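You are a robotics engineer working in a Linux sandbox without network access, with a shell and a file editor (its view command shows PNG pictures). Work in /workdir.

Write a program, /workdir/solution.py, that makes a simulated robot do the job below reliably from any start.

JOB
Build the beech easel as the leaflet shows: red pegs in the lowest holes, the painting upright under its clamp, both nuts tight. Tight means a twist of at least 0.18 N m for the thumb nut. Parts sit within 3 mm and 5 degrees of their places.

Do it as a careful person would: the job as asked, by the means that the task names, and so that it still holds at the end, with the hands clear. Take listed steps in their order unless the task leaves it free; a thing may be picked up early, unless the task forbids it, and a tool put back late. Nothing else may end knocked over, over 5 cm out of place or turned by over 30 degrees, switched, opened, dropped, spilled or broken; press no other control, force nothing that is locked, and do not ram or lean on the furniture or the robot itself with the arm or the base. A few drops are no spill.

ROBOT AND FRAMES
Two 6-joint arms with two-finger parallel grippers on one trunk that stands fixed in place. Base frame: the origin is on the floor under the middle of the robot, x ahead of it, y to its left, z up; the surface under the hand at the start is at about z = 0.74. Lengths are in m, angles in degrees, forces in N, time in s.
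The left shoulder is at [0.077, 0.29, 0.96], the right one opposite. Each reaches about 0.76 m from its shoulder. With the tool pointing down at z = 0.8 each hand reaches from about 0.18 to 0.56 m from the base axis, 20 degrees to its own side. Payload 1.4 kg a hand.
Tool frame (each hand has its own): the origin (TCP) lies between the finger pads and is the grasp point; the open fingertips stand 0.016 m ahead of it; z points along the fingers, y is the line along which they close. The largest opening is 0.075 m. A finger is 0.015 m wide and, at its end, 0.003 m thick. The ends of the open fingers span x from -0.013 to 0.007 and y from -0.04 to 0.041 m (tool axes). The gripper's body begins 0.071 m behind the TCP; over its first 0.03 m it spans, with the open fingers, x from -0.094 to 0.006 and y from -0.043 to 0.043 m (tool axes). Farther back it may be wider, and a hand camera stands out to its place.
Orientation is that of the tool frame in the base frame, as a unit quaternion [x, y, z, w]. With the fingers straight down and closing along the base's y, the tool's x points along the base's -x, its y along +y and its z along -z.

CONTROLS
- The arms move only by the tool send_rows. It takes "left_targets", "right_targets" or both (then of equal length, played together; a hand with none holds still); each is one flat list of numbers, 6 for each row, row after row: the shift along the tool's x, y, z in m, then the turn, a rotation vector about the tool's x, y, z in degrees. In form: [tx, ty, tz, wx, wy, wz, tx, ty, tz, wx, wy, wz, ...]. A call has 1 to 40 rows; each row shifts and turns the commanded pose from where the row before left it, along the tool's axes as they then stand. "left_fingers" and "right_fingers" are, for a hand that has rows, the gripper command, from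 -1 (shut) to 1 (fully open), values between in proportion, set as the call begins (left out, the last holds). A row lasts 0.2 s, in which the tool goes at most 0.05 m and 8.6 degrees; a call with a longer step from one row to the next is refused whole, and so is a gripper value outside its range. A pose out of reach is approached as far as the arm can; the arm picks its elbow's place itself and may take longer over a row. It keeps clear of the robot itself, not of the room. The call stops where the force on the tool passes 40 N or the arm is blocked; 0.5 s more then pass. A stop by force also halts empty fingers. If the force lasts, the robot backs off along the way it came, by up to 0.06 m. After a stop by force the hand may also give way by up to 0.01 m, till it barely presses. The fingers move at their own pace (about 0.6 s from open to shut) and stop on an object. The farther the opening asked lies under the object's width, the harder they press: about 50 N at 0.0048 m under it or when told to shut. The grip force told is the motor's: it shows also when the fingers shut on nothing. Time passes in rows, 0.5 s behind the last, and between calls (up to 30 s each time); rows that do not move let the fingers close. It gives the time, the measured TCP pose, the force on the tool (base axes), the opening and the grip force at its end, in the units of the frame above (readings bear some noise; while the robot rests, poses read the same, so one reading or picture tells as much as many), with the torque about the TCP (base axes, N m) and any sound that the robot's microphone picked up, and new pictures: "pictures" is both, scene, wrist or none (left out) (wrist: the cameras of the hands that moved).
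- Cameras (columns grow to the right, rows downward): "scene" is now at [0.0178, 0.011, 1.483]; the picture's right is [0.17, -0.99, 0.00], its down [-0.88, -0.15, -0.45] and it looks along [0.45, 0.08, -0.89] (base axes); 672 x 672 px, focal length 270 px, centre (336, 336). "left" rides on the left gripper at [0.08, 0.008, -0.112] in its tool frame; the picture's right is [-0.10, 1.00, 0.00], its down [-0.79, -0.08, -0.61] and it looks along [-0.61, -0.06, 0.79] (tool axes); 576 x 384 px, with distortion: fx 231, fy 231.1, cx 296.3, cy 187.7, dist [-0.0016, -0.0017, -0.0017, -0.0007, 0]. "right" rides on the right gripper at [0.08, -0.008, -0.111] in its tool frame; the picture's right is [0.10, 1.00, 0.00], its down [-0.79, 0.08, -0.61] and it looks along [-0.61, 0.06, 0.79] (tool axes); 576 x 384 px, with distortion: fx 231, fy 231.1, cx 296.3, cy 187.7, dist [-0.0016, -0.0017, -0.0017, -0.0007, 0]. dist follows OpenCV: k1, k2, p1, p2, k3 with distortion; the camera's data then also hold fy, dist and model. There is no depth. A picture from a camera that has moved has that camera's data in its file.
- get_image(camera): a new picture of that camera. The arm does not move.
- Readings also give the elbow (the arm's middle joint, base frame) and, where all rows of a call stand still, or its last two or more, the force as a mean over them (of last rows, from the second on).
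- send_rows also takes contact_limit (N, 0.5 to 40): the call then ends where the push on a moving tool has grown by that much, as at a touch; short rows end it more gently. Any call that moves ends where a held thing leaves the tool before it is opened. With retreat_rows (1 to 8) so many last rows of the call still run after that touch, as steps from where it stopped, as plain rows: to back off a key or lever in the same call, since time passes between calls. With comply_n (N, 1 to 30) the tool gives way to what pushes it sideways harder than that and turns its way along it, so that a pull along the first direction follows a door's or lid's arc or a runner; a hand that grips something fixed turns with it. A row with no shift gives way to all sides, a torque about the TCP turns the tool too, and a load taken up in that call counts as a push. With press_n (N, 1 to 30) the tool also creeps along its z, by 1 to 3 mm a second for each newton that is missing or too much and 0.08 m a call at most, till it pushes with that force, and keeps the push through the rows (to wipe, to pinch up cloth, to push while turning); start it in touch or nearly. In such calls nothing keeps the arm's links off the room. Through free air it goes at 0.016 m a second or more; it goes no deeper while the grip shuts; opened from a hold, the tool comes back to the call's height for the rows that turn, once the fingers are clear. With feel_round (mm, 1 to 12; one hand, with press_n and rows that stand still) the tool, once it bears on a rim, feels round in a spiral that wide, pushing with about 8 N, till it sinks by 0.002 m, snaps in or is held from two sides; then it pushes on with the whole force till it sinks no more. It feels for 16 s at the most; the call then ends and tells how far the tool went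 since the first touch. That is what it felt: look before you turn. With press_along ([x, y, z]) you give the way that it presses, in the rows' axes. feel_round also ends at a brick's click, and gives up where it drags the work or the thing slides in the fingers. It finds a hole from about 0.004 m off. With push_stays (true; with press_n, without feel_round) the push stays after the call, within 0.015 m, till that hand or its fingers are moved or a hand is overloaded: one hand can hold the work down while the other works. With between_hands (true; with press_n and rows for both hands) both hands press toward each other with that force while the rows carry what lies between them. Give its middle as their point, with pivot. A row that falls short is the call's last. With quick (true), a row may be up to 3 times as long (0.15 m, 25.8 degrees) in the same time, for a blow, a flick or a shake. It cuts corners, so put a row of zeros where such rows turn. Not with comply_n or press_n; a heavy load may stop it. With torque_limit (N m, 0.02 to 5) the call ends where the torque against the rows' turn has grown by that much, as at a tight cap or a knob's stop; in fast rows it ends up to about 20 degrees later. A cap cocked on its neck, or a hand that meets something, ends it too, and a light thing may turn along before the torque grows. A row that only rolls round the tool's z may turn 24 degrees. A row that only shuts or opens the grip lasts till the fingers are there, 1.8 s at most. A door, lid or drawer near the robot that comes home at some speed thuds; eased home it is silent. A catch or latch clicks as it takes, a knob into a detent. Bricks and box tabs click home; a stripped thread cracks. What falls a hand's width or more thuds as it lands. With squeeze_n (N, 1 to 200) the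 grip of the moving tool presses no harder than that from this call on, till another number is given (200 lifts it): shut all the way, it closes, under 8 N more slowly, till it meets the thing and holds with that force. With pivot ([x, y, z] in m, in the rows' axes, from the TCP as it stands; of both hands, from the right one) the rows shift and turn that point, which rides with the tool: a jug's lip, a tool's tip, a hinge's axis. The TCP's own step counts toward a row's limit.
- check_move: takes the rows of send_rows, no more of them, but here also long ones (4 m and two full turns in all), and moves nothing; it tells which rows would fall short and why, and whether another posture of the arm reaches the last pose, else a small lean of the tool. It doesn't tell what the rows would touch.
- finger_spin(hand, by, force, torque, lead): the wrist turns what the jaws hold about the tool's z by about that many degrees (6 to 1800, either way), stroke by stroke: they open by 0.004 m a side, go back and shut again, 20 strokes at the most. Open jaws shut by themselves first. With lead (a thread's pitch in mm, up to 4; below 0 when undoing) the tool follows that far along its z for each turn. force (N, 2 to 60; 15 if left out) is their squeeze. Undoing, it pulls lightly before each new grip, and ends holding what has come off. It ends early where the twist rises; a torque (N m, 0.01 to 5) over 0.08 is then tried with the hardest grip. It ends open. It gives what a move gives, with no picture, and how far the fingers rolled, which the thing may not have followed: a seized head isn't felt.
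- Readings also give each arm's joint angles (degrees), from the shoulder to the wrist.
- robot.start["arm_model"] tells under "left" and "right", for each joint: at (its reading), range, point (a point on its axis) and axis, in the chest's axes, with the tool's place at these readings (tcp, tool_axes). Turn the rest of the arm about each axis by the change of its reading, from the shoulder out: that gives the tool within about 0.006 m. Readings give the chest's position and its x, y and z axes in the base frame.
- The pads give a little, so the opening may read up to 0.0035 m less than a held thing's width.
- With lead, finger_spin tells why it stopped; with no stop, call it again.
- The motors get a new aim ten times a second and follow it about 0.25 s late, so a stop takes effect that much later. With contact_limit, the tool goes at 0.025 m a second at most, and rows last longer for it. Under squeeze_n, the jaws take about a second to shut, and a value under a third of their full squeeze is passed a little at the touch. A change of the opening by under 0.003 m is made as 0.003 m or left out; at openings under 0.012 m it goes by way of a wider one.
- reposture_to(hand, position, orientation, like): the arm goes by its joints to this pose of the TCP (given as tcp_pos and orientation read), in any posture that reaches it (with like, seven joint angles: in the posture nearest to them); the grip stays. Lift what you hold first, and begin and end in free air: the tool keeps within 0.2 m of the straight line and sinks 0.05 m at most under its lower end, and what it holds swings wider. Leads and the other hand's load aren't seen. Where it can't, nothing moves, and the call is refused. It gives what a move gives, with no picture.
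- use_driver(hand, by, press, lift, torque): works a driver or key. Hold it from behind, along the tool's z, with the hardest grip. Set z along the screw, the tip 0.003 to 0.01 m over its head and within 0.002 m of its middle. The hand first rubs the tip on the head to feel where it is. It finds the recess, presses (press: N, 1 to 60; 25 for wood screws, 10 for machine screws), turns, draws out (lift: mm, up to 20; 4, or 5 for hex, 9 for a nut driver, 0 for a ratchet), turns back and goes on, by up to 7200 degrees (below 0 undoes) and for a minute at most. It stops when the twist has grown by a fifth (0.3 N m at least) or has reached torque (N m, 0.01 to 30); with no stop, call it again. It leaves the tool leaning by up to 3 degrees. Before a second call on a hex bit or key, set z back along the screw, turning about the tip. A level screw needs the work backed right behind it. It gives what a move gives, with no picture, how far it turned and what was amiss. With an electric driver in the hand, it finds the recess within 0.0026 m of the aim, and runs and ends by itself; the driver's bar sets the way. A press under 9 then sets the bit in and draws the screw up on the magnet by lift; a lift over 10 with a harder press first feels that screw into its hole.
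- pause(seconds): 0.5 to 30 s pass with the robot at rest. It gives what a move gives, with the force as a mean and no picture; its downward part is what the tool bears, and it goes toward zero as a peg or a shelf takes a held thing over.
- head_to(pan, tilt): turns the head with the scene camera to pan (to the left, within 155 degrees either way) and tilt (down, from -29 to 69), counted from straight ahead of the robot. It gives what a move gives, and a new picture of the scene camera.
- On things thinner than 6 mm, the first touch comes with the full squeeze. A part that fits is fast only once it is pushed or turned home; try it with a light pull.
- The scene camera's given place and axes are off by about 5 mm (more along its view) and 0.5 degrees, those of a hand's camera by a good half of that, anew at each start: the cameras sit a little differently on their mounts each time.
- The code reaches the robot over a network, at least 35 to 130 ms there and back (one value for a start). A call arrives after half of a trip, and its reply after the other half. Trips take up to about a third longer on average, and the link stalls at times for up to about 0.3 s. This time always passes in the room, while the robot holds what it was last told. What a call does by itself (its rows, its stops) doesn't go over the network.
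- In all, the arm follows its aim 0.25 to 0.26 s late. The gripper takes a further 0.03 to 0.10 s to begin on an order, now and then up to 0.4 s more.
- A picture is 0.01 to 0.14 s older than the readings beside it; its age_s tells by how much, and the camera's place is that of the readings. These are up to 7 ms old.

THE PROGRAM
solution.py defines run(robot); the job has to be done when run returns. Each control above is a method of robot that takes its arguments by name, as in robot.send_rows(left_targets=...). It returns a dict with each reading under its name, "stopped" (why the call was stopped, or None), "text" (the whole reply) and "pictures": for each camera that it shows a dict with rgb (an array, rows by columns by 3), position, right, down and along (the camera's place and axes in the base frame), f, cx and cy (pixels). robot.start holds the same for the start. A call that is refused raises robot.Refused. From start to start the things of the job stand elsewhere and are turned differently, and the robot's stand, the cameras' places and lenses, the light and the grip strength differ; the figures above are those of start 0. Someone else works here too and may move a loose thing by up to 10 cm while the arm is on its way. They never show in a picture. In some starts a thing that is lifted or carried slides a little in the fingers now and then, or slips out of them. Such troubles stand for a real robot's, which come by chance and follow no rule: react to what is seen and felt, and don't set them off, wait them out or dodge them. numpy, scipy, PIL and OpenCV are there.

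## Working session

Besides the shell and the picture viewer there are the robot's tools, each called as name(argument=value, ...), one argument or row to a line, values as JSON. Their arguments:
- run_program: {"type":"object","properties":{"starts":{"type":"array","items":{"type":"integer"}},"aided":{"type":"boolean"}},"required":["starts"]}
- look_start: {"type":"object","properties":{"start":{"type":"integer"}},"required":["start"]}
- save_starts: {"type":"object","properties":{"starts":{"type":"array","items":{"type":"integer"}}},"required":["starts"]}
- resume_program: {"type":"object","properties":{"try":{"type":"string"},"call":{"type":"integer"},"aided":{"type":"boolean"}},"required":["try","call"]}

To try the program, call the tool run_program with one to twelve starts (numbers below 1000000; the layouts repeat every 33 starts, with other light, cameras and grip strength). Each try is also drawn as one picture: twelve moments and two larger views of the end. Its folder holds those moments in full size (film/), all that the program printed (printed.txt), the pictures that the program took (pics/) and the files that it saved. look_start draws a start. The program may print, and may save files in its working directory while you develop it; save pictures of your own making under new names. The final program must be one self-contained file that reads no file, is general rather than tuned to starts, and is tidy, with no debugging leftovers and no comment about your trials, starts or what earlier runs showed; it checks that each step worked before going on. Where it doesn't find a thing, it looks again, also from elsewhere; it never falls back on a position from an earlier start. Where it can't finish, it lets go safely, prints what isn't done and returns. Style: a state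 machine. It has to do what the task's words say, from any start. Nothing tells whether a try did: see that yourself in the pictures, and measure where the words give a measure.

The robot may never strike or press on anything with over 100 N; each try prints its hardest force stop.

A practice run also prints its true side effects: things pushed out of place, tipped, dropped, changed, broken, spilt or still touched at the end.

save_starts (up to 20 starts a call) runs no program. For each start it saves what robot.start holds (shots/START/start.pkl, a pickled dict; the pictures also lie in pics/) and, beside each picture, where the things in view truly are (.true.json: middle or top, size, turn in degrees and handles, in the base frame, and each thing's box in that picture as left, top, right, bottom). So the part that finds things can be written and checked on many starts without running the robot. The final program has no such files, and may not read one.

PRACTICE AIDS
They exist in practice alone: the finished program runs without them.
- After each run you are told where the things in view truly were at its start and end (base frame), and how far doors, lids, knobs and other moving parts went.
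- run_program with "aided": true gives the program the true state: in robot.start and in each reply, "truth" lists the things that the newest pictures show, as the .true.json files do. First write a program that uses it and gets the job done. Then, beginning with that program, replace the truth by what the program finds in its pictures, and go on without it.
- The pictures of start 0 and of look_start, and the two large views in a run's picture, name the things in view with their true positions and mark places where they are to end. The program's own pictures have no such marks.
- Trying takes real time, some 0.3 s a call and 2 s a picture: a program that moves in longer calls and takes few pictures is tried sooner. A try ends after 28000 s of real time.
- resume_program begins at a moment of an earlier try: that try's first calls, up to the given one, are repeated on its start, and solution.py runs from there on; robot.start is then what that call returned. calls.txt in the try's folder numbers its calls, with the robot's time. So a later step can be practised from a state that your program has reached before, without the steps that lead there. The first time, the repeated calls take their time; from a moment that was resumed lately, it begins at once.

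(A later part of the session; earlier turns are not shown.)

```bash
cd /workdir; sed -n 763,965p runs/053_start102/out.txt | cut -c1-200
```

```text
Left hand: move the painting.
#782 1803s approach painting left seat None
  look#784 pain:0.90 err [-3.9 -1.4 -0. ] sill [11.  2.  0.]
  look#785 pain:0.90 err [-4.  -1.4 -0. ] sill [11.  2.  0.]
#785 1814s take painting left seat None
  settle 3.6 1.0 [ 0.2 -0.7  0.6  0.1  0.4  0. ]
  look#789 pain:0.88 err [-4.1 -2.2  0.2] sill [11.  2.  0.]
#789 1822s lay painting left seat None
  look#790 pain:0.72 err [-2.4 -0.9  0.4] sill [11.  2.  0.]
#791 1833s release painting left seat None
  look#794 pain:0.98 err [-2.5 -0.8 -0.1] sill [11.  2.  0.]
#794 1837s choose 
Right hand: fit the painting.
#795 1842s approach painting right seat 0
  look#798 pain:0.95 err [-1.1 -2.  -0.1] sill [11.  2.  0.]
  look#799 pain:0.81 err [-1.  -2.3 -0.1] sill [11.  2.  0.]
#799 1857s take painting right seat 0
  settle 4.6 2.3 0.7 [ 0.  -0.4 -0.2  0.1  0.6  0.1]
  look#804 pain:0.64 err [-0.7 -2.2  0.8] sill [11.  2.  0.]
#804 1868s offer painting right seat 0
  look#807 pain:0.76 err [-14.6  -2.7   8.2] sill [11.  2.  0.]
#807 1889s look_on painting right seat 0
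  eye2#808 pain:0.14 err [-13.7  -1.    8.5] sill [9. 1. 0.]
#808 1899s align painting right seat 0
  look#810 pain:0.59 err [-14.   -2.9   8.2] sill [10.  2.  0.]
  eye2#811 pain:0.13 err [-7.4 -0.1  0.8] sill [10.  2.  0.]
#811 1905s insert painting right seat 0
   #815 r0 1.2 0 9.5 / 0 0 0  at 1 0.1 8.2 / 0 0.3 0.1  F 0 1 -2
  look#816 upri:0.16 pain:0.62 err [-7.9  0.4  0.9] sill [10.  2.  0.]
  eye2#817 pain:0.41 err [-7.9  0.4  1. ] sill [10.  2.  0.]
   #818 r0 1.2 0 9.5 / 0 0 0  at 1.5 -0.4 8.8 / -0.5 -0.1 0  F 0 -0 -1
   #819 r0 1.2 0 0 / 0 0 0  at 0.2 -0.8 0.3 / -0.3 -0.1 -0  F 1 1 0
  look#820 upri:0.17 pain:0.48 err [-8.3  0.5  0.7] sill [10.  2.  0.]
  eye2#821 pain:0.30 err [-7.9  0.3  0.7] sill [10.  2. -0.]
   #821 r0 SEEN h=1.7  at 0.3 0.1 1.5 / -0.3 -0.1 -0.3  F 0 1 0
#821 1920s slide painting right seat 0
#821 1920s seat painting right seat 0
  look#822 pain:0.50 err [-8.1  0.2  1.7] sill [10.  1. -0.]
  eye2#823 pain:0.27 err [-7.9  0.1  1.6] sill [10.  2. -0.]
   #823 r0 SEEN h=1.6  at 0.3 1 1.3 / 1.4 0.3 0.5  F -1 -0 2
#823 1923s release painting right seat 0
  look#826 pain:0.27 err [-9.3  2.5  0.9] sill [10.  1. -0.]
#826 1929s check painting right seat 0
  eye2#827 pain:0.15 err [-9.4  2.5  0.9] sill [10.  1.  0.]
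#827 1929s choose 
#827 1929s tend 
Right hand: push the painting home.
  look#832 sill:0.26 pain:0.44 err [-6.1 -5.8  0.8] sill [10.  1.  0.]
#833 1958s poke painting right seat 0
  look#834 sill:0.12 pain:0.43 err [-6.3 -5.1  0.6] sill [10.  1.  0.]
   poke #835 tip [ -0.6 -14.9  -0.5] out 8.9  F [-0. -1.  0.]
  look#837 pain:0.36 err [-6.  -5.1  0.8] sill [11.  1.  0.]
   poke #837 tip [0.6 1.5 2.6] out 3.2  F [-1. -0. -0.]
  look#839 sill:0.11 pain:0.29 err [-6.8  0.4  0.9] sill [11.  1.  0.]
#839 1975s choose 
Right hand: fit the clamp.
#839 1975s approach clamp right seat 0
  look#842 clam:0.91 err [ 1.2 -0.5 -0.2] sill [11.  1.  0.]
  look#843 clam:0.90 err [ 1.2 -0.6 -0.2] sill [11.  1.  0.]
#843 1988s take clamp right seat 0
  settle 2.2 2.1 0.8 [ 0.4 -0.   0.5  0.4 -0.1 -0.1]
  look#848 clam:0.79 err [ 1.1 -1.5 -0.4] sill [11.  1.  0.]
#848 1998s offer clamp right seat 0
  look#850 clam:0.82 err [-0.5  0.5 -1.1] sill [11.  1.  0.]
#850 2010s look_on clamp right seat 0
  eye2#852 pain:0.39 clam:0.57 err [-1.4  0.4  0.9] sill [10.  1.  0.]
#852 2023s align clamp right seat 0
  look#854 clam:0.77 err [-0.4  0.4  1.5] sill [10.  1.  0.]
  eye2#855 pain:0.38 clam:0.53 err [-0.4  0.5  1.2] sill [10.  1.  0.]
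#855 2028s insert clamp right seat 0
   #858 r0 0 -0 78.7 / 0 0 0  at 0.6 -0.4 79.2 / 0.3 2.3 0  F 0 -0 0
   #859 r0 0 -0 62.2 / 0 0 0  at -0.9 -0.5 62.1 / -1 1 0.1  F 1 -1 0
  look#860 clam:0.76 err [-0.6  0.4 -0. ] sill [10.  2.  0.]
  eye2#861 pain:0.38 clam:0.53 err [-1.   0.1  0.4] sill [11.  2.  0.]
   #861 r0 SEEN h=63.3  at -0.6 -0.8 62.5 / -1 0.9 -0.1  F 1 -1 -1
#861 2037s align clamp right seat 0
  look#863 clam:0.75 err [-1.4  0.4 -0. ] sill [11.  2.  0.]
  eye2#864 pain:0.38 clam:0.57 err [-1.4  0.5  0.1] sill [10.  2.  0.]
#864 2040s insert clamp right seat 0
   #865 r0 0 -0 56.9 / 0 0 0  at 0.2 -0 56.3 / -1.1 -1.9 -0  F -0 0 -1
   #866 r0 0 -0 45.4 / 0 0 0  at -0.2 0.1 44.6 / -0.2 0.3 -0.1  F -0 -1 -1
  look#867 clam:0.76 err [-0.4  0.8 -0. ] sill [11.  0.  0.]
  eye2#868 pain:0.31 clam:0.53 err [-1.2 -0.2  0.5] sill [11.  2.  0.]
   #868 r0 SEEN h=44.8  at -1.1 0.2 44.8 / -0.2 0 -0.1  F -0 -1 -2
#868 2046s slide clamp right seat 0
   #869 r0 -0 -0 44.8 / 0 0 0  at -0.3 0.1 44.9 / -0.1 -0 -0.1  F -0 -0 -1
  look#870 clam:0.76 err [-0.6  0.6 -0. ] sill [9. 2. 0.]
  eye2#871 pain:0.30 clam:0.55 err [-1.5  0.2  0.6] sill [11.  2.  0.]
   #871 r0 SEEN h=33.3  at -0.5 0.3 33 / -0.2 0.3 0.3  F 1 0 -0
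#871 2051s slide clamp right seat 0
   #871 r0 -0 -0 33.3 / 0 0 0  at -0.5 0.3 33 / -0.2 0.3 0.3  F 1 0 -0
  look#872 pain:0.10 clam:0.74 err [-0.8 -0.  -0.6] sill [10.  2.  0.]
  eye2#873 pain:0.16 clam:0.66 err [-1.3 -0.3 -0.1] sill [11.  2.  0.]
   #873 r0 SEEN h=21.5  at -0.2 -0.2 21.3 / -0.2 0.2 0.2  F 1 1 -0
#873 2054s slide clamp right seat 0
#873 2054s seat clamp right seat 0
  look#874 clam:0.74 err [-0.6  1.5 -0.9] sill [10. -1.  0.]
  eye2#875 pain:0.19 clam:0.58 err [-1.   0.8 -0.7] sill [10.  1.  0.]
   #875 r0 SEEN h=0.7  at -0.7 -0.9 0.5 / -0.6 -0.2 0.1  F 0 0 1
#875 2058s release clamp right seat 0
  look#878 pain:0.39 clam:0.88 err [-0.1 -0.4 -0.2] sill [10.  1.  0.]
#878 2064s check clamp right seat 0
  eye2#879 pain:0.15 clam:0.62 err [-0.7 -0.4 -0.2] sill [11.  1.  0.]
#879 2064s choose 
#879 2064s tend 
Right hand: push the painting home.
  look#884 sill:0.28 pain:0.07 err [-10.4   3.4   2.6] sill [11.  1.  0.]
#885 2090s poke painting right seat 0
  look#886 sill:0.20 upri:0.32 pain:0.43 err [-5.1 -2.2  2.6] sill [11.  1.  0.]
   poke #887 tip [  1.3 -10.1   0.2] out 5.3  F [-0. -1. -0.]
  look#889 sill:0.14 upri:0.25 pain:0.50 err [-4.8 -3.7 -0.4] sill [11.  2.  0.]
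   poke #889 tip [ 0.3 -0.7  0.6] out 2.6  F [ 0. -0.  0.]
  look#891 sill:0.25 upri:0.31 pain:0.05 err [-8.6  1.5  0.6] sill [11.  2.  0.]
#891 2107s choose 
#891 2107s tend 
Right hand: push the painting home.
  look#892 pain:0.29 err [-6.9 -3.6  0.6] sill [11.  2.  0.]
#893 2115s brace painting right seat 0
  eye2#896 pain:0.59 clam:0.11 err [-6.4 -2.6  0.5] sill [10.  1.  0.]
  eye2#897 pain:0.56 err [-6.2  1.6  0.4] sill [10.  1.  0.]
#899 2137s poke painting right seat 0
  look#900 pain:0.46 err [-6.6  0.1  0.4] sill [11.  2.  0.]
   poke #901 tip [-0.3 -6.6  0.1] out 2.1 BRACED F [ 1. -0. -0.]
  look#903 pain:0.46 err [-7.3 -6.9 -0.3] sill [11.  4.  0.]
   poke #903 tip [-2.4  4.5  4.5] out 2.3 BRACED F [-0. -2. -0.]
  look#905 upri:0.26 pain:0.54 err [-5.8 -6.4  0.7] sill [11.  4.  0.]
#907 2158s choose 
#907 2158s tend 
Right hand: push the painting home.
  look#910 upri:0.19 pain:0.42 err [-2.3 -5.7  0.8] sill [11.  4.  0.]
#911 2176s brace painting right seat 0
  eye2#913 pain:0.27 err [-1.9 -4.8  0.7] sill [12.  2.  0.]
  eye2#914 peg:0.12 pain:0.52 err [-2.3 -4.4  0.9] sill [11.  2.  0.]
#916 2196s poke painting right seat 0
  look#917 upri:0.16 peg:0.33 pain:0.42 err [ 0.  -1.   0.8] sill [11.  2.  0.]
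   poke #918 tip [-0.  -5.1  0.7] out 0.0 BRACED F [1. 0. 1.]
  look#920 upri:0.26 pain:0.23 err [-7.1 -5.2 -0.1] sill [12.  4.  0.]
   poke #920 tip [-2.   3.   3.3] out 0.2 BRACED F [ 0. -1.  0.]
  look#922 upri:0.29 peg:0.31 pain:0.18 err [-7.2 -2.7  0.7] sill [12.  1.  0.]
#924 2216s choose 
Left hand: move the head rail.
#925 2224s approach head rail left seat None
  look#928 head:0.96 err [-7.6 -0.8 -0.1] sill [12.  1.  0.]
  look#929 head:0.94 err [-7.5 -0.8 -0.1] sill [12.  1.  0.]
#929 2237s take head rail left seat None
  settle 3.8 1.3 [-0.1  0.7  1.   0.3  0.3 -0. ]
  look#933 head:0.86 err [-6.5 -0.5  0. ] sill [12.  1.  0.]
#933 2244s lay head rail left seat None
  look#935 head:0.88 err [-0.4 -0.5 -0.9] sill [10.  1. -0.]
#936 2256s release head rail left seat None
  look#939 upri:0.36 head:0.96 err [-1.2  0.1  0.1] sill [10.  1. -0.]
#939 2260s choose 
Right hand: fit the head rail.
#940 2269s approach head rail right seat 0
  look#943 head:0.97 err [-0.9 -0.3  0.1] sill [10.  2. -0.]
  look#944 head:0.97 err [-1.  -0.3  0.1] sill [10.  2. -0.]
#944 2282s take head rail right seat 0
  settle 3.9 1.4 1.0 [ 0.8 -0.1  0.4  0.4 -0.  -0.1]
  look#949 head:0.84 err [-1.6 -0.2  2. ] sill [10.  2. -0.]
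#949 2290s offer head rail right seat 0
  look#951 clam:0.32 head:0.81 err [0.6 0.5 0.6] sill [10.  2. -0.]
#951 2305s look_on head rail right seat 0
  eye2#953 head:0.51 err [ 1.6 -0.2  0.2] sill [10.  3.  0.]
#953 2319s align head rail right seat 0
  look#955 head:0.82 err [0.5 0.3 0.8] sill [10.  2.  0.]
  eye2#956 head:0.56 err [0.2 0.6 1.2] sill [10.  2.  0.]
#956 2323s insert head rail right seat 0
   #958 r0 0 0 24.3 / 0 0 0  at -0.2 0.7 24.8 / -0.2 0.5 -0.1  F 1 0 -0
   #959 r0 0 0 13.8 / 0 0 0  at -0 0.1 15.4 / -0.5 0.3 -0.1  F 1 2 -0
  look#960 head:0.86 err [0.6 0.3 0.4] sill [10.  2.  0.]
  eye2#961 head:0.57 err [0.6 0.3 0.5] sill [10.  2.  0.]
   #961 r0 SEEN h=15.6  at -0.2 -0.2 15.1 / -0.8 0.5 -0.2  F -0 0 -0
#961 2331s slide head rail right seat 0
#961 2331s seat head rail right seat 0
  look#962 head:0.86 err [ 0.7 -0.3 -0.1] sill [10.  2.  0.]
  eye2#963 head:0.43 err [ 0.5 -0.1  0.4] sill [10.  2.  0.]
   #963 r0 SEEN h=0.4  at -0.9 -0.3 0 / 0.3 -0.4 -0.3  F 1 -1 1
#963 2334s release head rail right seat 0
  look#966 head:0.88 err [0.6 0.1 0.3] sill [10.  3.  0.]
#966 2339s check head rail right seat 0
  eye2#967 head:0.51 err [ 0.5 -0.   0.4] sill [10.  3.  0.]
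#967 2339s choose 
#967 2339s tend 
Right hand: push the peg home.
  look#973 peg:0.31 pain:0.10 err [1.6 2.4 0.7] sill [10.  2.  0.]
#974 2373s poke peg right seat 0
  look#975 peg:0.22 pain:0.03 err [1.6 2.3 0.7] sill [10.  2.  0.]
   poke #976 tip [ 0.4 -5.3  0.6] out 0.0  F [-1. -1.  0.]
  look#978 peg:0.10 err [ 0.2 -1.9 -0.2] sill [11.  3.  0.]
   poke #978 tip [0.3 1.9 5.4] out 0.1  F [-1. -2. -0.]
  look#980 upri:0.38 upri:0.24 peg:0.25 head:0.05 err [ 0.8 -1.  -0.3] sill [11.  2.  0.]
#980 2389s choose 
#980 2389s tend 
Right hand: push the peg home.
  look#981 peg:0.27 err [-0.4 -0.4  0.9] sill [11.  2.  0.]
#982 2400s poke peg right seat 1
  look#983 peg:0.26 err [-0.4  0.3  0.6] sill [11.  2.  0.]
   poke #984 tip [ 1.  -5.9  0. ] out 1.7  F [-0.  0.  0.]
  look#986 peg:0.23 err [ 0.5 -0.8  0.3] sill [11.  2.  0.]
   poke #986 tip [0.3 1.6 2.3] out 0.4  F [-0. -1.  1.]
  look#988 peg:0.36 err [0.1 0.6 1.3] sill [10.  2.  0.]
#988 2416s choose 
Right hand: fit the nut.
```

```bash
cd /workdir; sed -n '965,1300p' runs/053_start102/out.txt | grep -v "settle\|^   #\|regrip\|screw" | cut -c1-170 | head -230
```

```text
Right hand: fit the nut.
#988 2416s approach nut right seat 0
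  look#992 nut:0.79 err [ 1.1 -1.8  0.4] sill [10.  3.  0.]
  look#993 nut:0.78 err [ 1.1 -1.9  0.4] sill [10.  2.  0.]
#993 2438s take nut right seat 0
  look#996 nut:0.85 err [ 1.9 -1.5 -2. ] sill [10.  2.  0.]
#996 2443s offer nut right seat 0
  look#998 nut:0.73 err [-0.9  1.3 -1.2] sill [10.  2.  0.]
#998 2456s look_on nut right seat 0
  eye2#999 nut:0.10 err [-0.4  1.4 -1.8] sill [10.  2.  0.]
#999 2466s align nut right seat 0
  look#1001 pain:0.28 nut:0.76 err [-0.5  2.  -1.8] sill [10.  2.  0.]
  eye2#1002 clam:0.39 nut:0.12 err [-0.4  1.   1.2] sill [10.  2.  0.]
#1002 2470s insert nut right seat 0
  look#1007 pain:0.30 nut:0.75 err [-0.8  2.  -0.8] sill [10.  2. -0.]
  eye2#1008 nut:0.17 err [-0.8  2.  -0.8] sill [10.  2. -0.]
  look#1012 pain:0.36 nut:0.79 err [-0.4  1.6 -2. ] sill [10.  1. -0.]
  eye2#1013 nut:0.09 err [-0.3  1.7 -1.9] sill [10.  1.  0.]
#1013 2487s withdraw nut right seat 0
#1014 2490s offer nut right seat 0
#1014 2490s align nut right seat 0
  look#1016 pain:0.36 nut:0.78 err [-0.3  2.2 -1.4] sill [10.  1.  0.]
  eye2#1017 nut:0.18 err [-0.3  0.8  1.6] sill [10.  1.  0.]
#1017 2493s insert nut right seat 0
  look#1020 pain:0.35 nut:0.69 err [-0.2  0.1  0.8] sill [10.  1.  0.]
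  eye2#1021 nut:0.24 err [-0.2  0.1  0.9] sill [10.  1.  0.]
  look#1025 pain:0.38 nut:0.76 err [-0.8 -0.6 -0. ] sill [11.  2.  0.]
  eye2#1026 nut:0.28 err [-0.3 -0.2  0.2] sill [10.  1.  0.]
   turn #1028 h=5.5 turned 67 late 0 T 0.07 F [2.7, 0.8, 5.4]
  look#1031 nut:0.69 err [0.9 0.7 0.2] sill [10.  1.  0.]
  eye2#1032 nut:0.33 err [ 1.1 -0.5  1. ] sill [10.  1.  0.]
   turn #1036 h=5.0 turned 163 late 0 T 0.08 F [2.5, 0.8, 5.1]
  look#1039 nut:0.69 err [ 0.4  0.2 -0.1] sill [10.  1.  0.]
  eye2#1040 nut:0.32 err [ 0.7 -0.4  0.5] sill [10.  1.  0.]
   turn #1042 h=5.4 turned 259 late 0 T 0.05 F [0.0, 0.2, -1.0]
  look#1045 pain:0.40 nut:0.68 err [ 1.2 -0.2 -0.1] sill [10.  1.  0.]
  eye2#1046 nut:0.35 err [ 1.4 -0.5  0.2] sill [10.  1.  0.]
   turn #1048 h=4.5 turned 356 late 0 T 0.12 F [2.2, 1.6, 4.8]
  look#1051 nut:0.72 err [1.1 0.1 0.3] sill [10.  1.  0.]
  eye2#1052 head:0.38 nut:0.29 err [ 1.4 -0.5  0.9] sill [11.  1.  0.]
   turn #1056 h=4.8 turned 452 late 0 T 0.08 F [3.6, 1.6, 5.2]
  look#1059 nut:0.68 err [ 0.6 -0.9  0.4] sill [10.  1.  0.]
  eye2#1060 head:0.38 nut:0.32 err [ 0.7 -1.3  0.7] sill [11.  1.  0.]
   turn #1063 h=4.4 turned 548 late 0 T 0.05 F [2.5, 1.7, 5.1]
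  look#1066 nut:0.70 err [-0.1  0.   0. ] sill [10.  1.  0.]
  eye2#1067 head:0.35 nut:0.28 err [ 0.1 -0.5  0.4] sill [10.  1.  0.]
   turn #1070 h=3.6 turned 652 late 0 T 0.09 F [2.8, 1.8, 4.0]
  look#1073 nut:0.70 err [-0.1 -0.3 -0.5] sill [10.  1.  0.]
  eye2#1074 head:0.37 nut:0.26 err [ 0.3 -0.8  0.1] sill [10.  2.  0.]
   turn #1078 h=3.6 turned 756 late 0 T 0.13 F [3.5, 1.8, 4.9]
  look#1081 nut:0.66 err [ 1.3 -0.5  0.5] sill [10.  1.  0.]
  eye2#1082 head:0.31 nut:0.34 err [ 1.4 -0.8  0.7] sill [10.  2.  0.]
FORCED
#1083 2633s let_go nut right seat 0
#1083 2633s release nut right seat 0
  look#1086 nut:0.72 err [ 0.8 -0.2 -0.3] sill [10.  2.  0.]
#1086 2637s check nut right seat 0
  eye2#1087 nut:0.41 err [ 1.2 -0.7  0.8] sill [10.  2.  0.]
#1087 2637s choose 
Right hand: haul the easel back.
#1088 2646s approach dipper rail right seat 0
  look#1091 dipp:0.82 pain:0.23 err [ 1.3 -0.2 -1.2] sill [10.  2.  0.]
  look#1092 dipp:0.82 pain:0.20 err [ 1.3 -0.2 -1.2] sill [10.  2.  0.]
#1092 2664s take dipper rail right seat 0
#1099 2677s drag dipper rail right seat 0
  look#1101 dipp:0.66 pain:0.15 err [ 0.3 -0.8 -0.6] sill [7. 1. 0.]
  look#1102 dipp:0.66 err [ 1.3 -0.6 -0.6] sill [ 6.  1. -0.]
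#1102 2684s release dipper rail right seat 0
  look#1105 dipp:0.73 pain:0.37 err [ 0.8 -0.5 -0.5] sill [ 7.  1. -0.]
#1105 2689s check dipper rail right seat 0
#1105 2689s choose 
Right hand: haul the easel back.
#1105 2689s approach dipper rail right seat 0
  look#1106 dipp:0.72 pain:0.16 err [ 0.4 -1.  -0.2] sill [ 7.  1. -0.]
  look#1107 dipp:0.75 pain:0.40 err [ 0.4 -0.8 -0.3] sill [ 7.  2. -0.]
#1107 2694s take dipper rail right seat 0
#1113 2703s drag dipper rail right seat 0
  look#1115 dipp:0.71 err [-0.1 -0.  -1.1] sill [7. 0. 0.]
  look#1116 dipp:0.70 err [-0.9 -0.7 -1.1] sill [ 8.  0. -0.]
#1116 2708s release dipper rail right seat 0
  look#1119 dipp:0.74 err [-1.  -0.7 -0.1] sill [ 8.  1. -0.]
#1119 2713s check dipper rail right seat 0
#1119 2713s choose 
Right hand: haul the easel back.
#1119 2713s approach dipper rail right seat 0
  look#1120 dipp:0.74 pain:0.34 err [-0.9 -0.9 -0. ] sill [ 8.  1. -0.]
  look#1121 dipp:0.76 err [-1.  -0.9 -0.1] sill [ 8.  1. -0.]
#1121 2717s take dipper rail right seat 0
#1125 2724s drag dipper rail right seat 0
  look#1127 dipp:0.68 err [-0.8 -0.7 -1.1] sill [7. 1. 0.]
  look#1128 dipp:0.68 err [ 1.9 -0.  -1. ] sill [6. 2. 0.]
#1128 2728s release dipper rail right seat 0
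  look#1131 dipp:0.76 err [ 1.8 -0.  -0.1] sill [7. 2. 0.]
#1131 2732s check dipper rail right seat 0
#1131 2732s choose 
Right hand: fit the nut.
#1131 2732s approach nut right seat 0
  look#1134 pain:0.28 nut:0.78 err [ 0.3 -0.2  0.2] sill [9. 1. 0.]
  look#1135 pain:0.26 nut:0.78 err [ 0.4 -0.3  0.1] sill [9. 1. 0.]
#1135 2747s take nut right seat 0
#1139 2755s resume nut right seat 0
  look#1140 pain:0.28 nut:0.77 err [ 1.3  0.3 -0.4] sill [9. 1. 0.]
  look#1143 pain:0.34 nut:0.70 err [ 0.6  0.6 -0. ] sill [10.  1.  0.]
   turn #1146 h=1.6 turned 867 late 0 T 0.03 F [0.3, -0.4, 12.3]
  look#1149 pain:0.34 nut:0.71 err [ 0.1  1.2 -1. ] sill [10.  1.  0.]
   turn #1152 h=1.6 turned 993 late 0 T 0.06 F [1.8, 0.2, 11.7]
  look#1155 pain:0.34 nut:0.71 err [ 0.9  0.4 -1.1] sill [10.  0.  0.]
   turn #1159 h=1.2 turned 1119 late 0 T 0.05 F [1.2, 0.8, 11.2]
  look#1162 pain:0.35 nut:0.71 err [-0.6  0.5 -0.4] sill [10.  1.  0.]
   turn #1165 h=0.8 turned 1244 late 0 T 0.03 F [1.3, 0.4, 13.0]
  look#1168 pain:0.38 nut:0.70 err [ 0.1  1.2 -0.8] sill [10.  0.  0.]
   turn #1172 h=0.4 turned 1370 late 0 T 0.07 F [-0.1, -0.1, 10.9]
  look#1175 nut:0.71 err [ 0.6  0.3 -1.2] sill [10.  0.  0.]
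   turn #1179 h=0.3 turned 1496 late 0 T 0.06 F [3.2, 0.2, 8.5]
  look#1182 pain:0.36 nut:0.71 err [-0.1  1.3 -0.9] sill [10.  0.  0.]
  look#1198 pain:0.36 nut:0.65 err [ 0.6  0.4 -1. ] sill [10.  0.  0.]
  look#1215 pain:0.39 nut:0.66 err [ 0.9  0.1 -0.9] sill [10.  0.  0.]
  look#1232 pain:0.35 nut:0.66 err [ 0.4  0.4 -0.3] sill [10.  0.  0.]
  look#1249 pain:0.33 nut:0.66 err [ 0.6  0.1 -0.3] sill [10.  0.  0.]
  look#1266 pain:0.32 nut:0.69 err [ 0.5  0.3 -0.6] sill [10. -1.  0.]
   turn #1273 h=-1.2 turned 2256 late 1 T 0.13 F [0.7, 0.6, 14.9]
   turn #1274 h=-1.0 turned 2256 late 1 T 0.28 F [0.3, 0.0, 16.2]
   turn #1275 h=-1.7 turned 2256 late 1 T 0.43 F [0.9, 0.0, 22.1]
#1275 3001s tight nut right seat 0
#1275 3001s release nut right seat 0
  look#1278 pain:0.25 nut:0.68 err [1.2 0.1 0.5] sill [9. 1. 0.]
#1278 3005s check nut right seat 0
#1278 3005s choose 
#1278 3005s tend 
Right hand: push the peg home.
  look#1281 upri:0.32 clam:0.26 err [ 2.5 21.5  2.7] sill [9. 2. 0.]
#1282 3024s poke peg right seat 0
  look#1283 clam:0.26 err [ 2.9 22.   2.8] sill [9. 3. 0.]
   poke #1287 tip [-1.1 -7.1 -2.7] out 0.0  F [-1. -1. -0.]
  look#1289 clam:0.24 err [-0.2 12.9  1.8] sill [11.  1.  0.]
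   poke #1289 tip [  1.3 -11.3   6.7] out 0.1  F [-1. -1.  1.]
  look#1291 peg:0.15 clam:0.25 err [-1.6  1.9  1.8] sill [11.  1.  0.]
#1291 3047s choose 
Right hand: haul the easel back.
#1291 3047s approach dipper rail right seat 0
  look#1294 foot:0.34 dipp:0.82 err [-0.5 -1.  -0.5] sill [11.  1.  0.]
  look#1295 dipp:0.81 err [-0.4 -1.  -0.6] sill [11.  1.  0.]
#1295 3061s take dipper rail right seat 0
#1299 3068s drag dipper rail right seat 0
  look#1301 foot:0.27 dipp:0.76 peg:0.03 err [ 2.5 -0.2 -0.7] sill [6. 2. 0.]
  look#1302 foot:0.28 dipp:0.74 peg:0.02 err [ 1.8  0.5 -0.7] sill [6. 1. 0.]
#1302 3075s release dipper rail right seat 0
  look#1305 foot:0.30 dipp:0.82 err [1.9 0.5 0.2] sill [7. 2. 0.]
#1305 3081s check dipper rail right seat 0
#1305 3081s choose 
#1305 3081s tend 
Right hand: push the peg home.
  look#1308 upri:0.33 peg:0.18 clam:0.25 err [-0.6  6.6  3. ] sill [ 8.  2. -0.]
#1309 3100s brace peg right seat 0
  eye2#1312 pain:0.23 clam:0.13 err [-0.5  6.6  3. ] sill [ 8.  2. -0.]
  eye2#1313 pain:0.09 clam:0.07 err [-0.5  6.6  3. ] sill [ 8.  2. -0.]
#1315 3122s poke peg right seat 0
  look#1316 upri:0.38 peg:0.11 clam:0.26 err [-0.3  5.7  3. ] sill [ 7.  2. -0.]
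   poke #1320 tip [  0.8 -14.    0.3] out 9.6 BRACED F [-0.  0. -0.]
  look#1322 clam:0.39 err [-0.8 13.6  1. ] sill [ 3.  1. -0.]
   poke #1322 tip [ -1.7 -12.8   3.4] out 0.0 BRACED F [ 0. -4.  0.]
  look#1324 upri:0.17 peg:0.22 head:0.05 err [-0.8  0.   2. ] sill [ 3.  1. -0.]
#1326 3149s choose 
Right hand: haul the easel back.
#1328 3158s approach dipper rail right seat 0
  look#1331 dipp:0.79 pain:0.15 err [-0.2 -1.1 -0.1] sill [ 6.  2. -0.]
  look#1332 dipp:0.82 err [ 0.1 -0.9 -0.1] sill [ 6.  2. -0.]
#1332 3177s take dipper rail right seat 0
#1339 3189s drag dipper rail right seat 0
  look#1341 foot:0.35 dipp:0.73 peg:0.13 err [ 1.3 -1.4 -0.2] sill [ 4.  1. -0.]
  look#1342 foot:0.32 dipp:0.73 peg:0.18 err [ 2.  -1.3 -0.3] sill [ 4.  0. -0.]
#1342 3195s release dipper rail right seat 0
  look#1345 foot:0.35 dipp:0.80 err [ 1.9 -1.3 -0.3] sill [ 5.  0. -0.]
#1345 3201s check dipper rail right seat 0
#1345 3201s choose 
#1345 3201s tend 
Right hand: push the peg home.
  look#1349 upri:0.04 peg:0.19 head:0.07 err [0.6 3.5 2. ] sill [ 5.  1. -0.]
#1350 3222s brace peg right seat 0
  eye2#1352 pain:0.16 clam:0.03 err [0.4 4.  2. ] sill [ 7. -0. -0.]
  eye2#1353 pain:0.19 clam:0.04 err [0.4 4.1 2. ] sill [ 7.  0. -0.]
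#1355 3244s poke peg right seat 0
  look#1356 peg:0.15 head:0.07 err [0.2 3.2 2. ] sill [ 7. -0. -0.]
   poke #1357 tip [ -0.5 -16.2  -0.5] out 10.7 BRACED F [-1. -1.  0.]
  look#1359 upri:0.27 err [-0.2 11.3  0. ] sill [ 6.  2. -0.]
   poke #1359 tip [ -0.5 -10.5   4. ] out 0.0 BRACED F [-0. -4. -1.]
  look#1361 upri:0.36 peg:0.26 head:0.08 err [-1.6  0.3  2. ] sill [ 5.  2. -0.]
#1363 3268s choose 
#1363 3268s tend 
Right hand: push the peg home.
  look#1366 upri:0.36 peg:0.22 head:0.06 err [-1.6  0.3  2. ] sill [ 5.  2. -0.]
#1367 3283s brace peg right seat 0
  eye2#1369 peg:0.18 pain:0.16 err [-1.9  0.8  2.1] sill [ 7.  0. -0.]
  eye2#1370 dipp:0.37 peg:0.11 pain:0.20 err [-1.9  0.8  2.1] sill [ 7.  0. -0.]
#1372 3308s poke peg right seat 0
  look#1373 upri:0.33 peg:0.22 head:0.11 err [-1.5  0.8  2. ] sill [ 7.  1. -0.]
   poke #1373 tip [  0.9 -14.5   0.2] out 10.7 BRACED F [-1. -0. -1.]
  look#1375 clam:0.23 err [ 0.7 -4.9 -0.9] sill [ 7.  1. -0.]
   poke #1375 tip [-0.5  2.3  4.3] out 3.0 BRACED F [-1. -4.  1.]
  look#1377 upri:0.23 peg:0.17 head:0.06 err [-0.6 -0.8  0. ] sill [ 7.  1. -0.]
#1379 3332s choose 
#1379 3332s tend 
Right hand: push the peg home.
  look#1382 upri:0.32 peg:0.21 clam:0.32 err [ 0.4 17.1  4. ] sill [7. 1. 0.]
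#1383 3350s poke peg right seat 1
  look#1384 peg:0.08 pain:0.40 err [ 0.5 15.7  4. ] sill [7. 1. 0.]
   poke #1385 tip [ 0.5 -6.2 -0.6] out 0.1  F [ 1. -1.  0.]
  look#1387 peg:0.23 pain:0.35 clam:0.40 err [ 2.1 13.8  2. ] sill [ 7. -2.  0.]
   poke #1387 tip [ -4.8 -13.4   2.4] out 0.1  F [-0. -2. -1.]
  look#1389 peg:0.14 pain:0.04 err [2.3 0.1 3. ] sill [ 7. -2. -0.]
#1389 3370s choose 
#1389 3370s tend 
Right hand: push the peg home.
  look#1390 peg:0.10 head:0.10 err [2.3 0.2 3. ] sill [ 8. -1. -0.]
#1391 3377s brace peg right seat 1
  eye2#1393 upri:0.26 err [2.9 0.7 3.1] sill [ 6.  1. -0.]
  eye2#1394  err [2.9 0.7 3.1] sill [ 6.  1. -0.]
#1396 3398s poke peg right seat 1
  look#1397 peg:0.12 pain:0.39 err [2.3 1.5 3.1] sill [ 7.  0. -0.]
   poke #1399 tip [  0.6 -18.2  -0.2] out 13.8 BRACED F [ 1. -0.  0.]
  look#1401 sill:0.23 peg:0.16 pain:0.35 clam:0.34 err [ 3.3 13.   1. ] sill [ 6. -0. -0.]
   poke #1401 tip [ -2.1 -11.7   2.7] out 0.1 BRACED F [ 0. -5. -0.]
  look#1403 peg:0.13 pain:0.04 err [2.8 1.9 2. ] sill [ 6. -0. -0.]
#1405 3425s choose 
#1405 3425s tend 
Right hand: push the peg home.
  look#1408 peg:0.19 pain:0.05 err [2.8 1.9 2. ] sill [ 7. -0. -0.]
#1409 3440s brace peg right seat 1
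  eye2#1411 peg:0.21 peg:0.08 err [2.9 2.1 2. ] sill [ 7.  0. -0.]
  eye2#1412 peg:0.05 peg:0.16 ledg:0.32 err [3.  2.1 2.1] sill [ 7.  0. -0.]
```

```bash
cd /workdir; grep -n "fit the painting" runs/053_start112/out.txt; awk '/fit the painting/{f=1} /fit the head rail/{f=0} f' runs/053_start112/out.txt | grep -v "^   #8.*r0 [-0-9]" | cut -c1-170 | head -150
```

```text
726:Right hand: fit the painting.
Right hand: fit the painting.
#737 1989s approach painting right seat 0
  look#740 pain:0.91 err [-3.1 -2.   0.2] sill [ 3.  7. -0.]
  look#741 pain:0.73 err [-3.1 -2.1  0.2] sill [ 3.  7. -0.]
#741 2004s take painting right seat 0
  settle 2.4 2.0 1.6 [-0.4  1.1 -0.9  0.2  0.4 -0.2]
  look#746 pain:0.58 err [-2.3 -3.8  0.6] sill [ 3.  7. -0.]
#746 2015s offer painting right seat 0
  look#749 pain:0.53 err [-16.2  -2.8   8.4] sill [ 3.  7. -0.]
#749 2037s look_on painting right seat 0
  eye2#751 pain:0.42 err [-15.4   0.6  -1.4] sill [ 3.  7. -0.]
#751 2050s align painting right seat 0
  look#753 pain:0.65 err [-14.8  -0.7  -0.2] sill [ 3.  7. -0.]
  eye2#754 pain:0.60 err [-14.9  -0.6  -0.1] sill [ 3.  7. -0.]
#754 2056s insert painting right seat 0
   #755 r0 1.2 0 9.5 / 0 0 0  at 1.1 -0 8.8 / 0.2 -0.1 -1.6  F 1 1 -1
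  look#756 pain:0.63 err [-15.2  -0.2  -0.1] sill [ 3.  7. -0.]
  eye2#757 pain:0.61 err [-15.3  -0.2   0. ] sill [ 3.  7. -0.]
   #757 r0 1.2 0 9.5 / 0 0 0  at 1.3 -0.2 8.9 / 0.3 -0.1 -1.8  F 1 1 -1
   #758 r0 1.2 0 0 / 0 0 0  at -1 -2.6 -1.1 / 0 0.2 -0.1  F 0 -0 1
  look#759 pain:0.66 err [-14.8  -0.4  -0. ] sill [ 2.  6. -0.]
  eye2#760 dipp:0.00 pain:0.21 err [-15.   -0.6  -0.1] sill [ 3.  6. -0.]
   #760 r0 SEEN h=-0.2  at -1.3 -1.4 -0.4 / 0 0.2 -0.1  F 1 -0 1
#760 2064s slide painting right seat 0
#760 2064s seat painting right seat 0
  look#761 pain:0.62 err [-15.1  -0.4  -0.1] sill [ 3.  6. -0.]
  eye2#762 dipp:0.01 pain:0.20 err [-15.3  -0.3  -0. ] sill [ 3.  6. -0.]
   #762 r0 SEEN h=-0.0  at -1.6 1.3 -0.4 / 1.4 0.4 0.2  F -1 1 1
#762 2067s release painting right seat 0
  look#765 pain:0.60 err [-13.3  -1.1   1.1] sill [ 3.  6. -0.]
#765 2073s check painting right seat 0
  eye2#766 dipp:0.08 pain:0.29 err [-12.4  -1.    1. ] sill [ 3.  6. -0.]
#766 2073s choose 
#766 2073s tend 
Right hand: push the painting home.
  look#771 pain:0.35 err [-9.6 -1.3  1.1] sill [3. 6. 0.]
#772 2098s poke painting right seat 0
  look#773 pain:0.20 err [-9.5 -1.3  1. ] sill [3. 6. 0.]
   poke #774 tip [ 0.1 -8.5 -0.3] out 2.2  F [-1. -1. -0.]
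  look#776 pain:0.36 err [-10.5  -8.7   1. ] sill [3. 7. 0.]
   poke #776 tip [0.4 1.4 1.1] out 6.8  F [-0.  0.  0.]
  look#778 upri:0.40 pain:0.29 err [-10.8  -0.9   0.9] sill [3. 7. 0.]
#778 2114s choose 
Right hand: fit the clamp.
#778 2114s approach clamp right seat 0
  look#781 clam:0.89 cup:0.29 err [ 2.2 -0.4 -0.3] sill [3. 7. 0.]
  look#782 clam:0.88 err [ 2.1 -0.4 -0.3] sill [3. 7. 0.]
#782 2126s take clamp right seat 0
  settle 4.3 1.4 [-0.1  0.1  1.2 -0.3  0.7  0. ]
  look#786 clam:0.77 err [ 3.9 -4.1  2.8] sill [3. 7. 0.]
#786 2134s offer clamp right seat 0
  look#788 clam:0.72 err [ 0.3 -0.  -0.2] sill [3. 7. 0.]
#788 2145s look_on clamp right seat 0
  eye2#790 clam:0.54 err [-0.4 -1.5  0.5] sill [3. 7. 0.]
#790 2158s align clamp right seat 0
  look#792 clam:0.70 err [ 0.2 -0.9  0.3] sill [3. 7. 0.]
  eye2#793 clam:0.60 err [-0.5 -1.   0.7] sill [3. 7. 0.]
#793 2163s insert clamp right seat 0
   #794 r0 0 -0 78.7 / 0 0 0  at 0.1 0.6 78.6 / 0.3 1.9 0.2  F 0 0 -0
   #795 r0 0 -0 62.2 / 0 0 0  at -0.3 -1.6 59.8 / -0.9 0.8 -0.1  F -0 0 -2
  look#796 clam:0.62 err [-0.3 -0.   0.9] sill [3. 6. 0.]
  eye2#797 clam:0.55 err [-0.7 -0.3  1. ] sill [3. 7. 0.]
   #797 r0 SEEN h=60.6  at 0.4 -2.8 60 / -0.9 0.6 -0.2  F -0 -1 -0
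#797 2170s align clamp right seat 0
  look#799 clam:0.65 err [-0.3 -0.3  0.1] sill [3. 7. 0.]
  eye2#800 clam:0.61 err [-0.3 -0.3  0.2] sill [3. 7. 0.]
#800 2174s insert clamp right seat 0
  look#804 clam:0.66 err [ 0.5 -0.6  0.8] sill [3. 6. 0.]
  eye2#805 clam:0.62 err [ 0.  -0.6  0.8] sill [3. 7. 0.]
   #805 r0 SEEN h=46.1  at -0.6 0.4 46.1 / -0.1 0 -0.1  F -0 0 -2
#805 2182s slide clamp right seat 0
  look#806 clam:0.59 err [-0.  -0.1  0.3] sill [3. 7. 0.]
  eye2#807 clam:0.63 err [-0.4 -0.3  0.5] sill [3. 6. 0.]
   #807 r0 SEEN h=34.0  at -0.9 -0.1 33.9 / 0 0.2 0.1  F 0 0 -2
#807 2185s slide clamp right seat 0
  look#808 clam:0.60 err [-0.3 -0.1 -0.2] sill [3. 6. 0.]
  eye2#809 clam:0.76 err [-0.2 -0.1 -0.2] sill [3. 6. 0.]
   #809 r0 SEEN h=21.3  at -0.9 -0.2 21.2 / -0.1 -0.1 0.1  F -1 0 -1
#809 2188s slide clamp right seat 0
#809 2188s seat clamp right seat 0
  look#810 clam:0.66 err [ 0.7 -0.2 -0.7] sill [2. 7. 0.]
  eye2#811 clam:0.65 err [-0.3 -0.4  0.4] sill [3. 7. 0.]
   #811 r0 SEEN h=0.7  at -0.8 -0.6 0.6 / -0.8 0.1 -0.1  F -0 -0 2
#811 2192s release clamp right seat 0
  look#814 clam:0.82 err [-0.  -0.9  0.9] sill [3. 7. 0.]
#814 2198s check clamp right seat 0
  eye2#815 upri:0.39 clam:0.58 err [-0.3 -0.9  0.9] sill [3. 7. 0.]
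#815 2198s choose 
#815 2198s tend 
Right hand: push the painting home.
  look#821 pain:0.16 err [-12.4  -0.3   2.6] sill [3. 7. 0.]
#822 2227s poke painting right seat 0
  look#823 pain:0.43 err [-10.7   1.2   2.6] sill [3. 7. 0.]
   poke #824 tip [-1.5 -5.4 -0.9] out 0.5  F [ 1. -1. -1.]
  look#826 pain:0.27 clam:0.39 err [-15.9  -4.9  -0.2] sill [4. 8. 0.]
   poke #826 tip [-1.9 -1.7  0.7] out 3.4  F [ 1. -1. -1.]
  look#828 upri:0.40 pain:0.44 err [-10.8   1.2   0.8] sill [4. 8. 0.]
#828 2242s choose 
#828 2242s tend 
Right hand: push the painting home.
  look#829 pain:0.23 err [-10.7   1.5   0.7] sill [3. 7. 0.]
#830 2249s brace painting right seat 0
  eye2#833 dipp:0.35 nut:0.34 err [-10.4   1.8   0.9] sill [2. 7. 0.]
  eye2#834 cup:0.26 err [-10.3   1.9   0.9] sill [2. 7. 0.]
#836 2274s poke painting right seat 0
  look#837 pain:0.49 err [-12.1   3.    0.9] sill [3. 8. 0.]
   poke #838 tip [-0.4 -5.8 -0.2] out 0.0 BRACED F [ 0.  0. -0.]
  look#840 pain:0.46 err [-13.3 -11.2  -0.1] sill [3. 8. 0.]
   poke #840 tip [-3.6  4.6  2.5] out 5.6 BRACED F [ 1. -1.  0.]
  look#842 upri:0.23 pain:0.52 err [-13.2  -0.1   0.9] sill [3. 8. 0.]
#844 2294s choose 
#844 2294s tend 
Right hand: push the painting home.
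  look#847 upri:0.25 pain:0.31 err [-13.1  -0.6   0.9] sill [3. 8. 0.]
#848 2308s brace painting right seat 0
  eye2#850 pain:0.44 err [-10.1  -0.7   0.9] sill [6. 7. 0.]
  eye2#851 pain:0.64 err [-10.5  -0.5   1. ] sill [6. 7. 0.]
#853 2330s poke painting right seat 0
  look#854 pain:0.36 err [-12.6  -0.6   0.9] sill [3. 7. 0.]
   poke #855 tip [ 0.7 -5.4  0. ] out 0.0 BRACED F [-2.  1.  1.]
  look#857 pain:0.35 err [-13.8 -10.8   0. ] sill [3. 8. 0.]
   poke #857 tip [-4.   4.7  3.8] out 5.8 BRACED F [ 2. -1.  1.]
  look#859 upri:0.24 pain:0.38 err [-13.4  -0.7   1. ] sill [3. 7. 0.]
#861 2350s choose 
#861 2350s tend 
Right hand: push the painting home.
  look#864 pain:0.14 err [-13.5  -0.6   1. ] sill [3. 7. 0.]
#865 2371s brace painting right seat 0
  eye2#867 pain:0.32 err [-13.3  -5.4   1. ] sill [5. 7. 0.]
  eye2#868 pain:0.42 err [-13.3  -5.4   1. ] sill [5. 7. 0.]
#870 2392s poke painting right seat 0
  look#871 pain:0.07 err [-14.1  -4.6   1. ] sill [4. 7. 0.]
   poke #872 tip [ 0.4 -8.7 -0.2] out 3.1 BRACED F [ 0. -0.  0.]
  look#874 pain:0.12 err [-15.1  -7.    0. ] sill [6. 8. 0.]
   poke #874 tip [-3.7  3.7  5.4] out 2.1 BRACED F [-1. -1.  0.]
  look#876 upri:0.33 pain:0.03 err [-15.8  -2.6   1.1] sill [6. 8. 0.]
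#878 2413s choose 
Left hand: move the head rail.
#880 2424s approach head rail left seat None
  look#883 head:0.99 err [-2.2 -0.4 -0.2] sill [6. 8. 0.]
  look#884 head:0.98 err [-2.2 -0.4 -0.2] sill [6. 8. 0.]
#884 2434s take head rail left seat None
  settle 3.4 1.2 [-0.6 -0.2 -0.9  0.3  0.2  0.2]
  look#888 head:0.88 err [-3.7 -2.6 -0.4] sill [6. 8. 0.]
#888 2441s lay head rail left seat None
  look#889 head:0.88 err [-4.7 -3.9 -0.5] sill [6. 8. 0.]
#890 2449s release head rail left seat None
  look#893 head:0.95 err [-4.6 -3.9  0.1] sill [6. 8. 0.]
#893 2454s choose 
```

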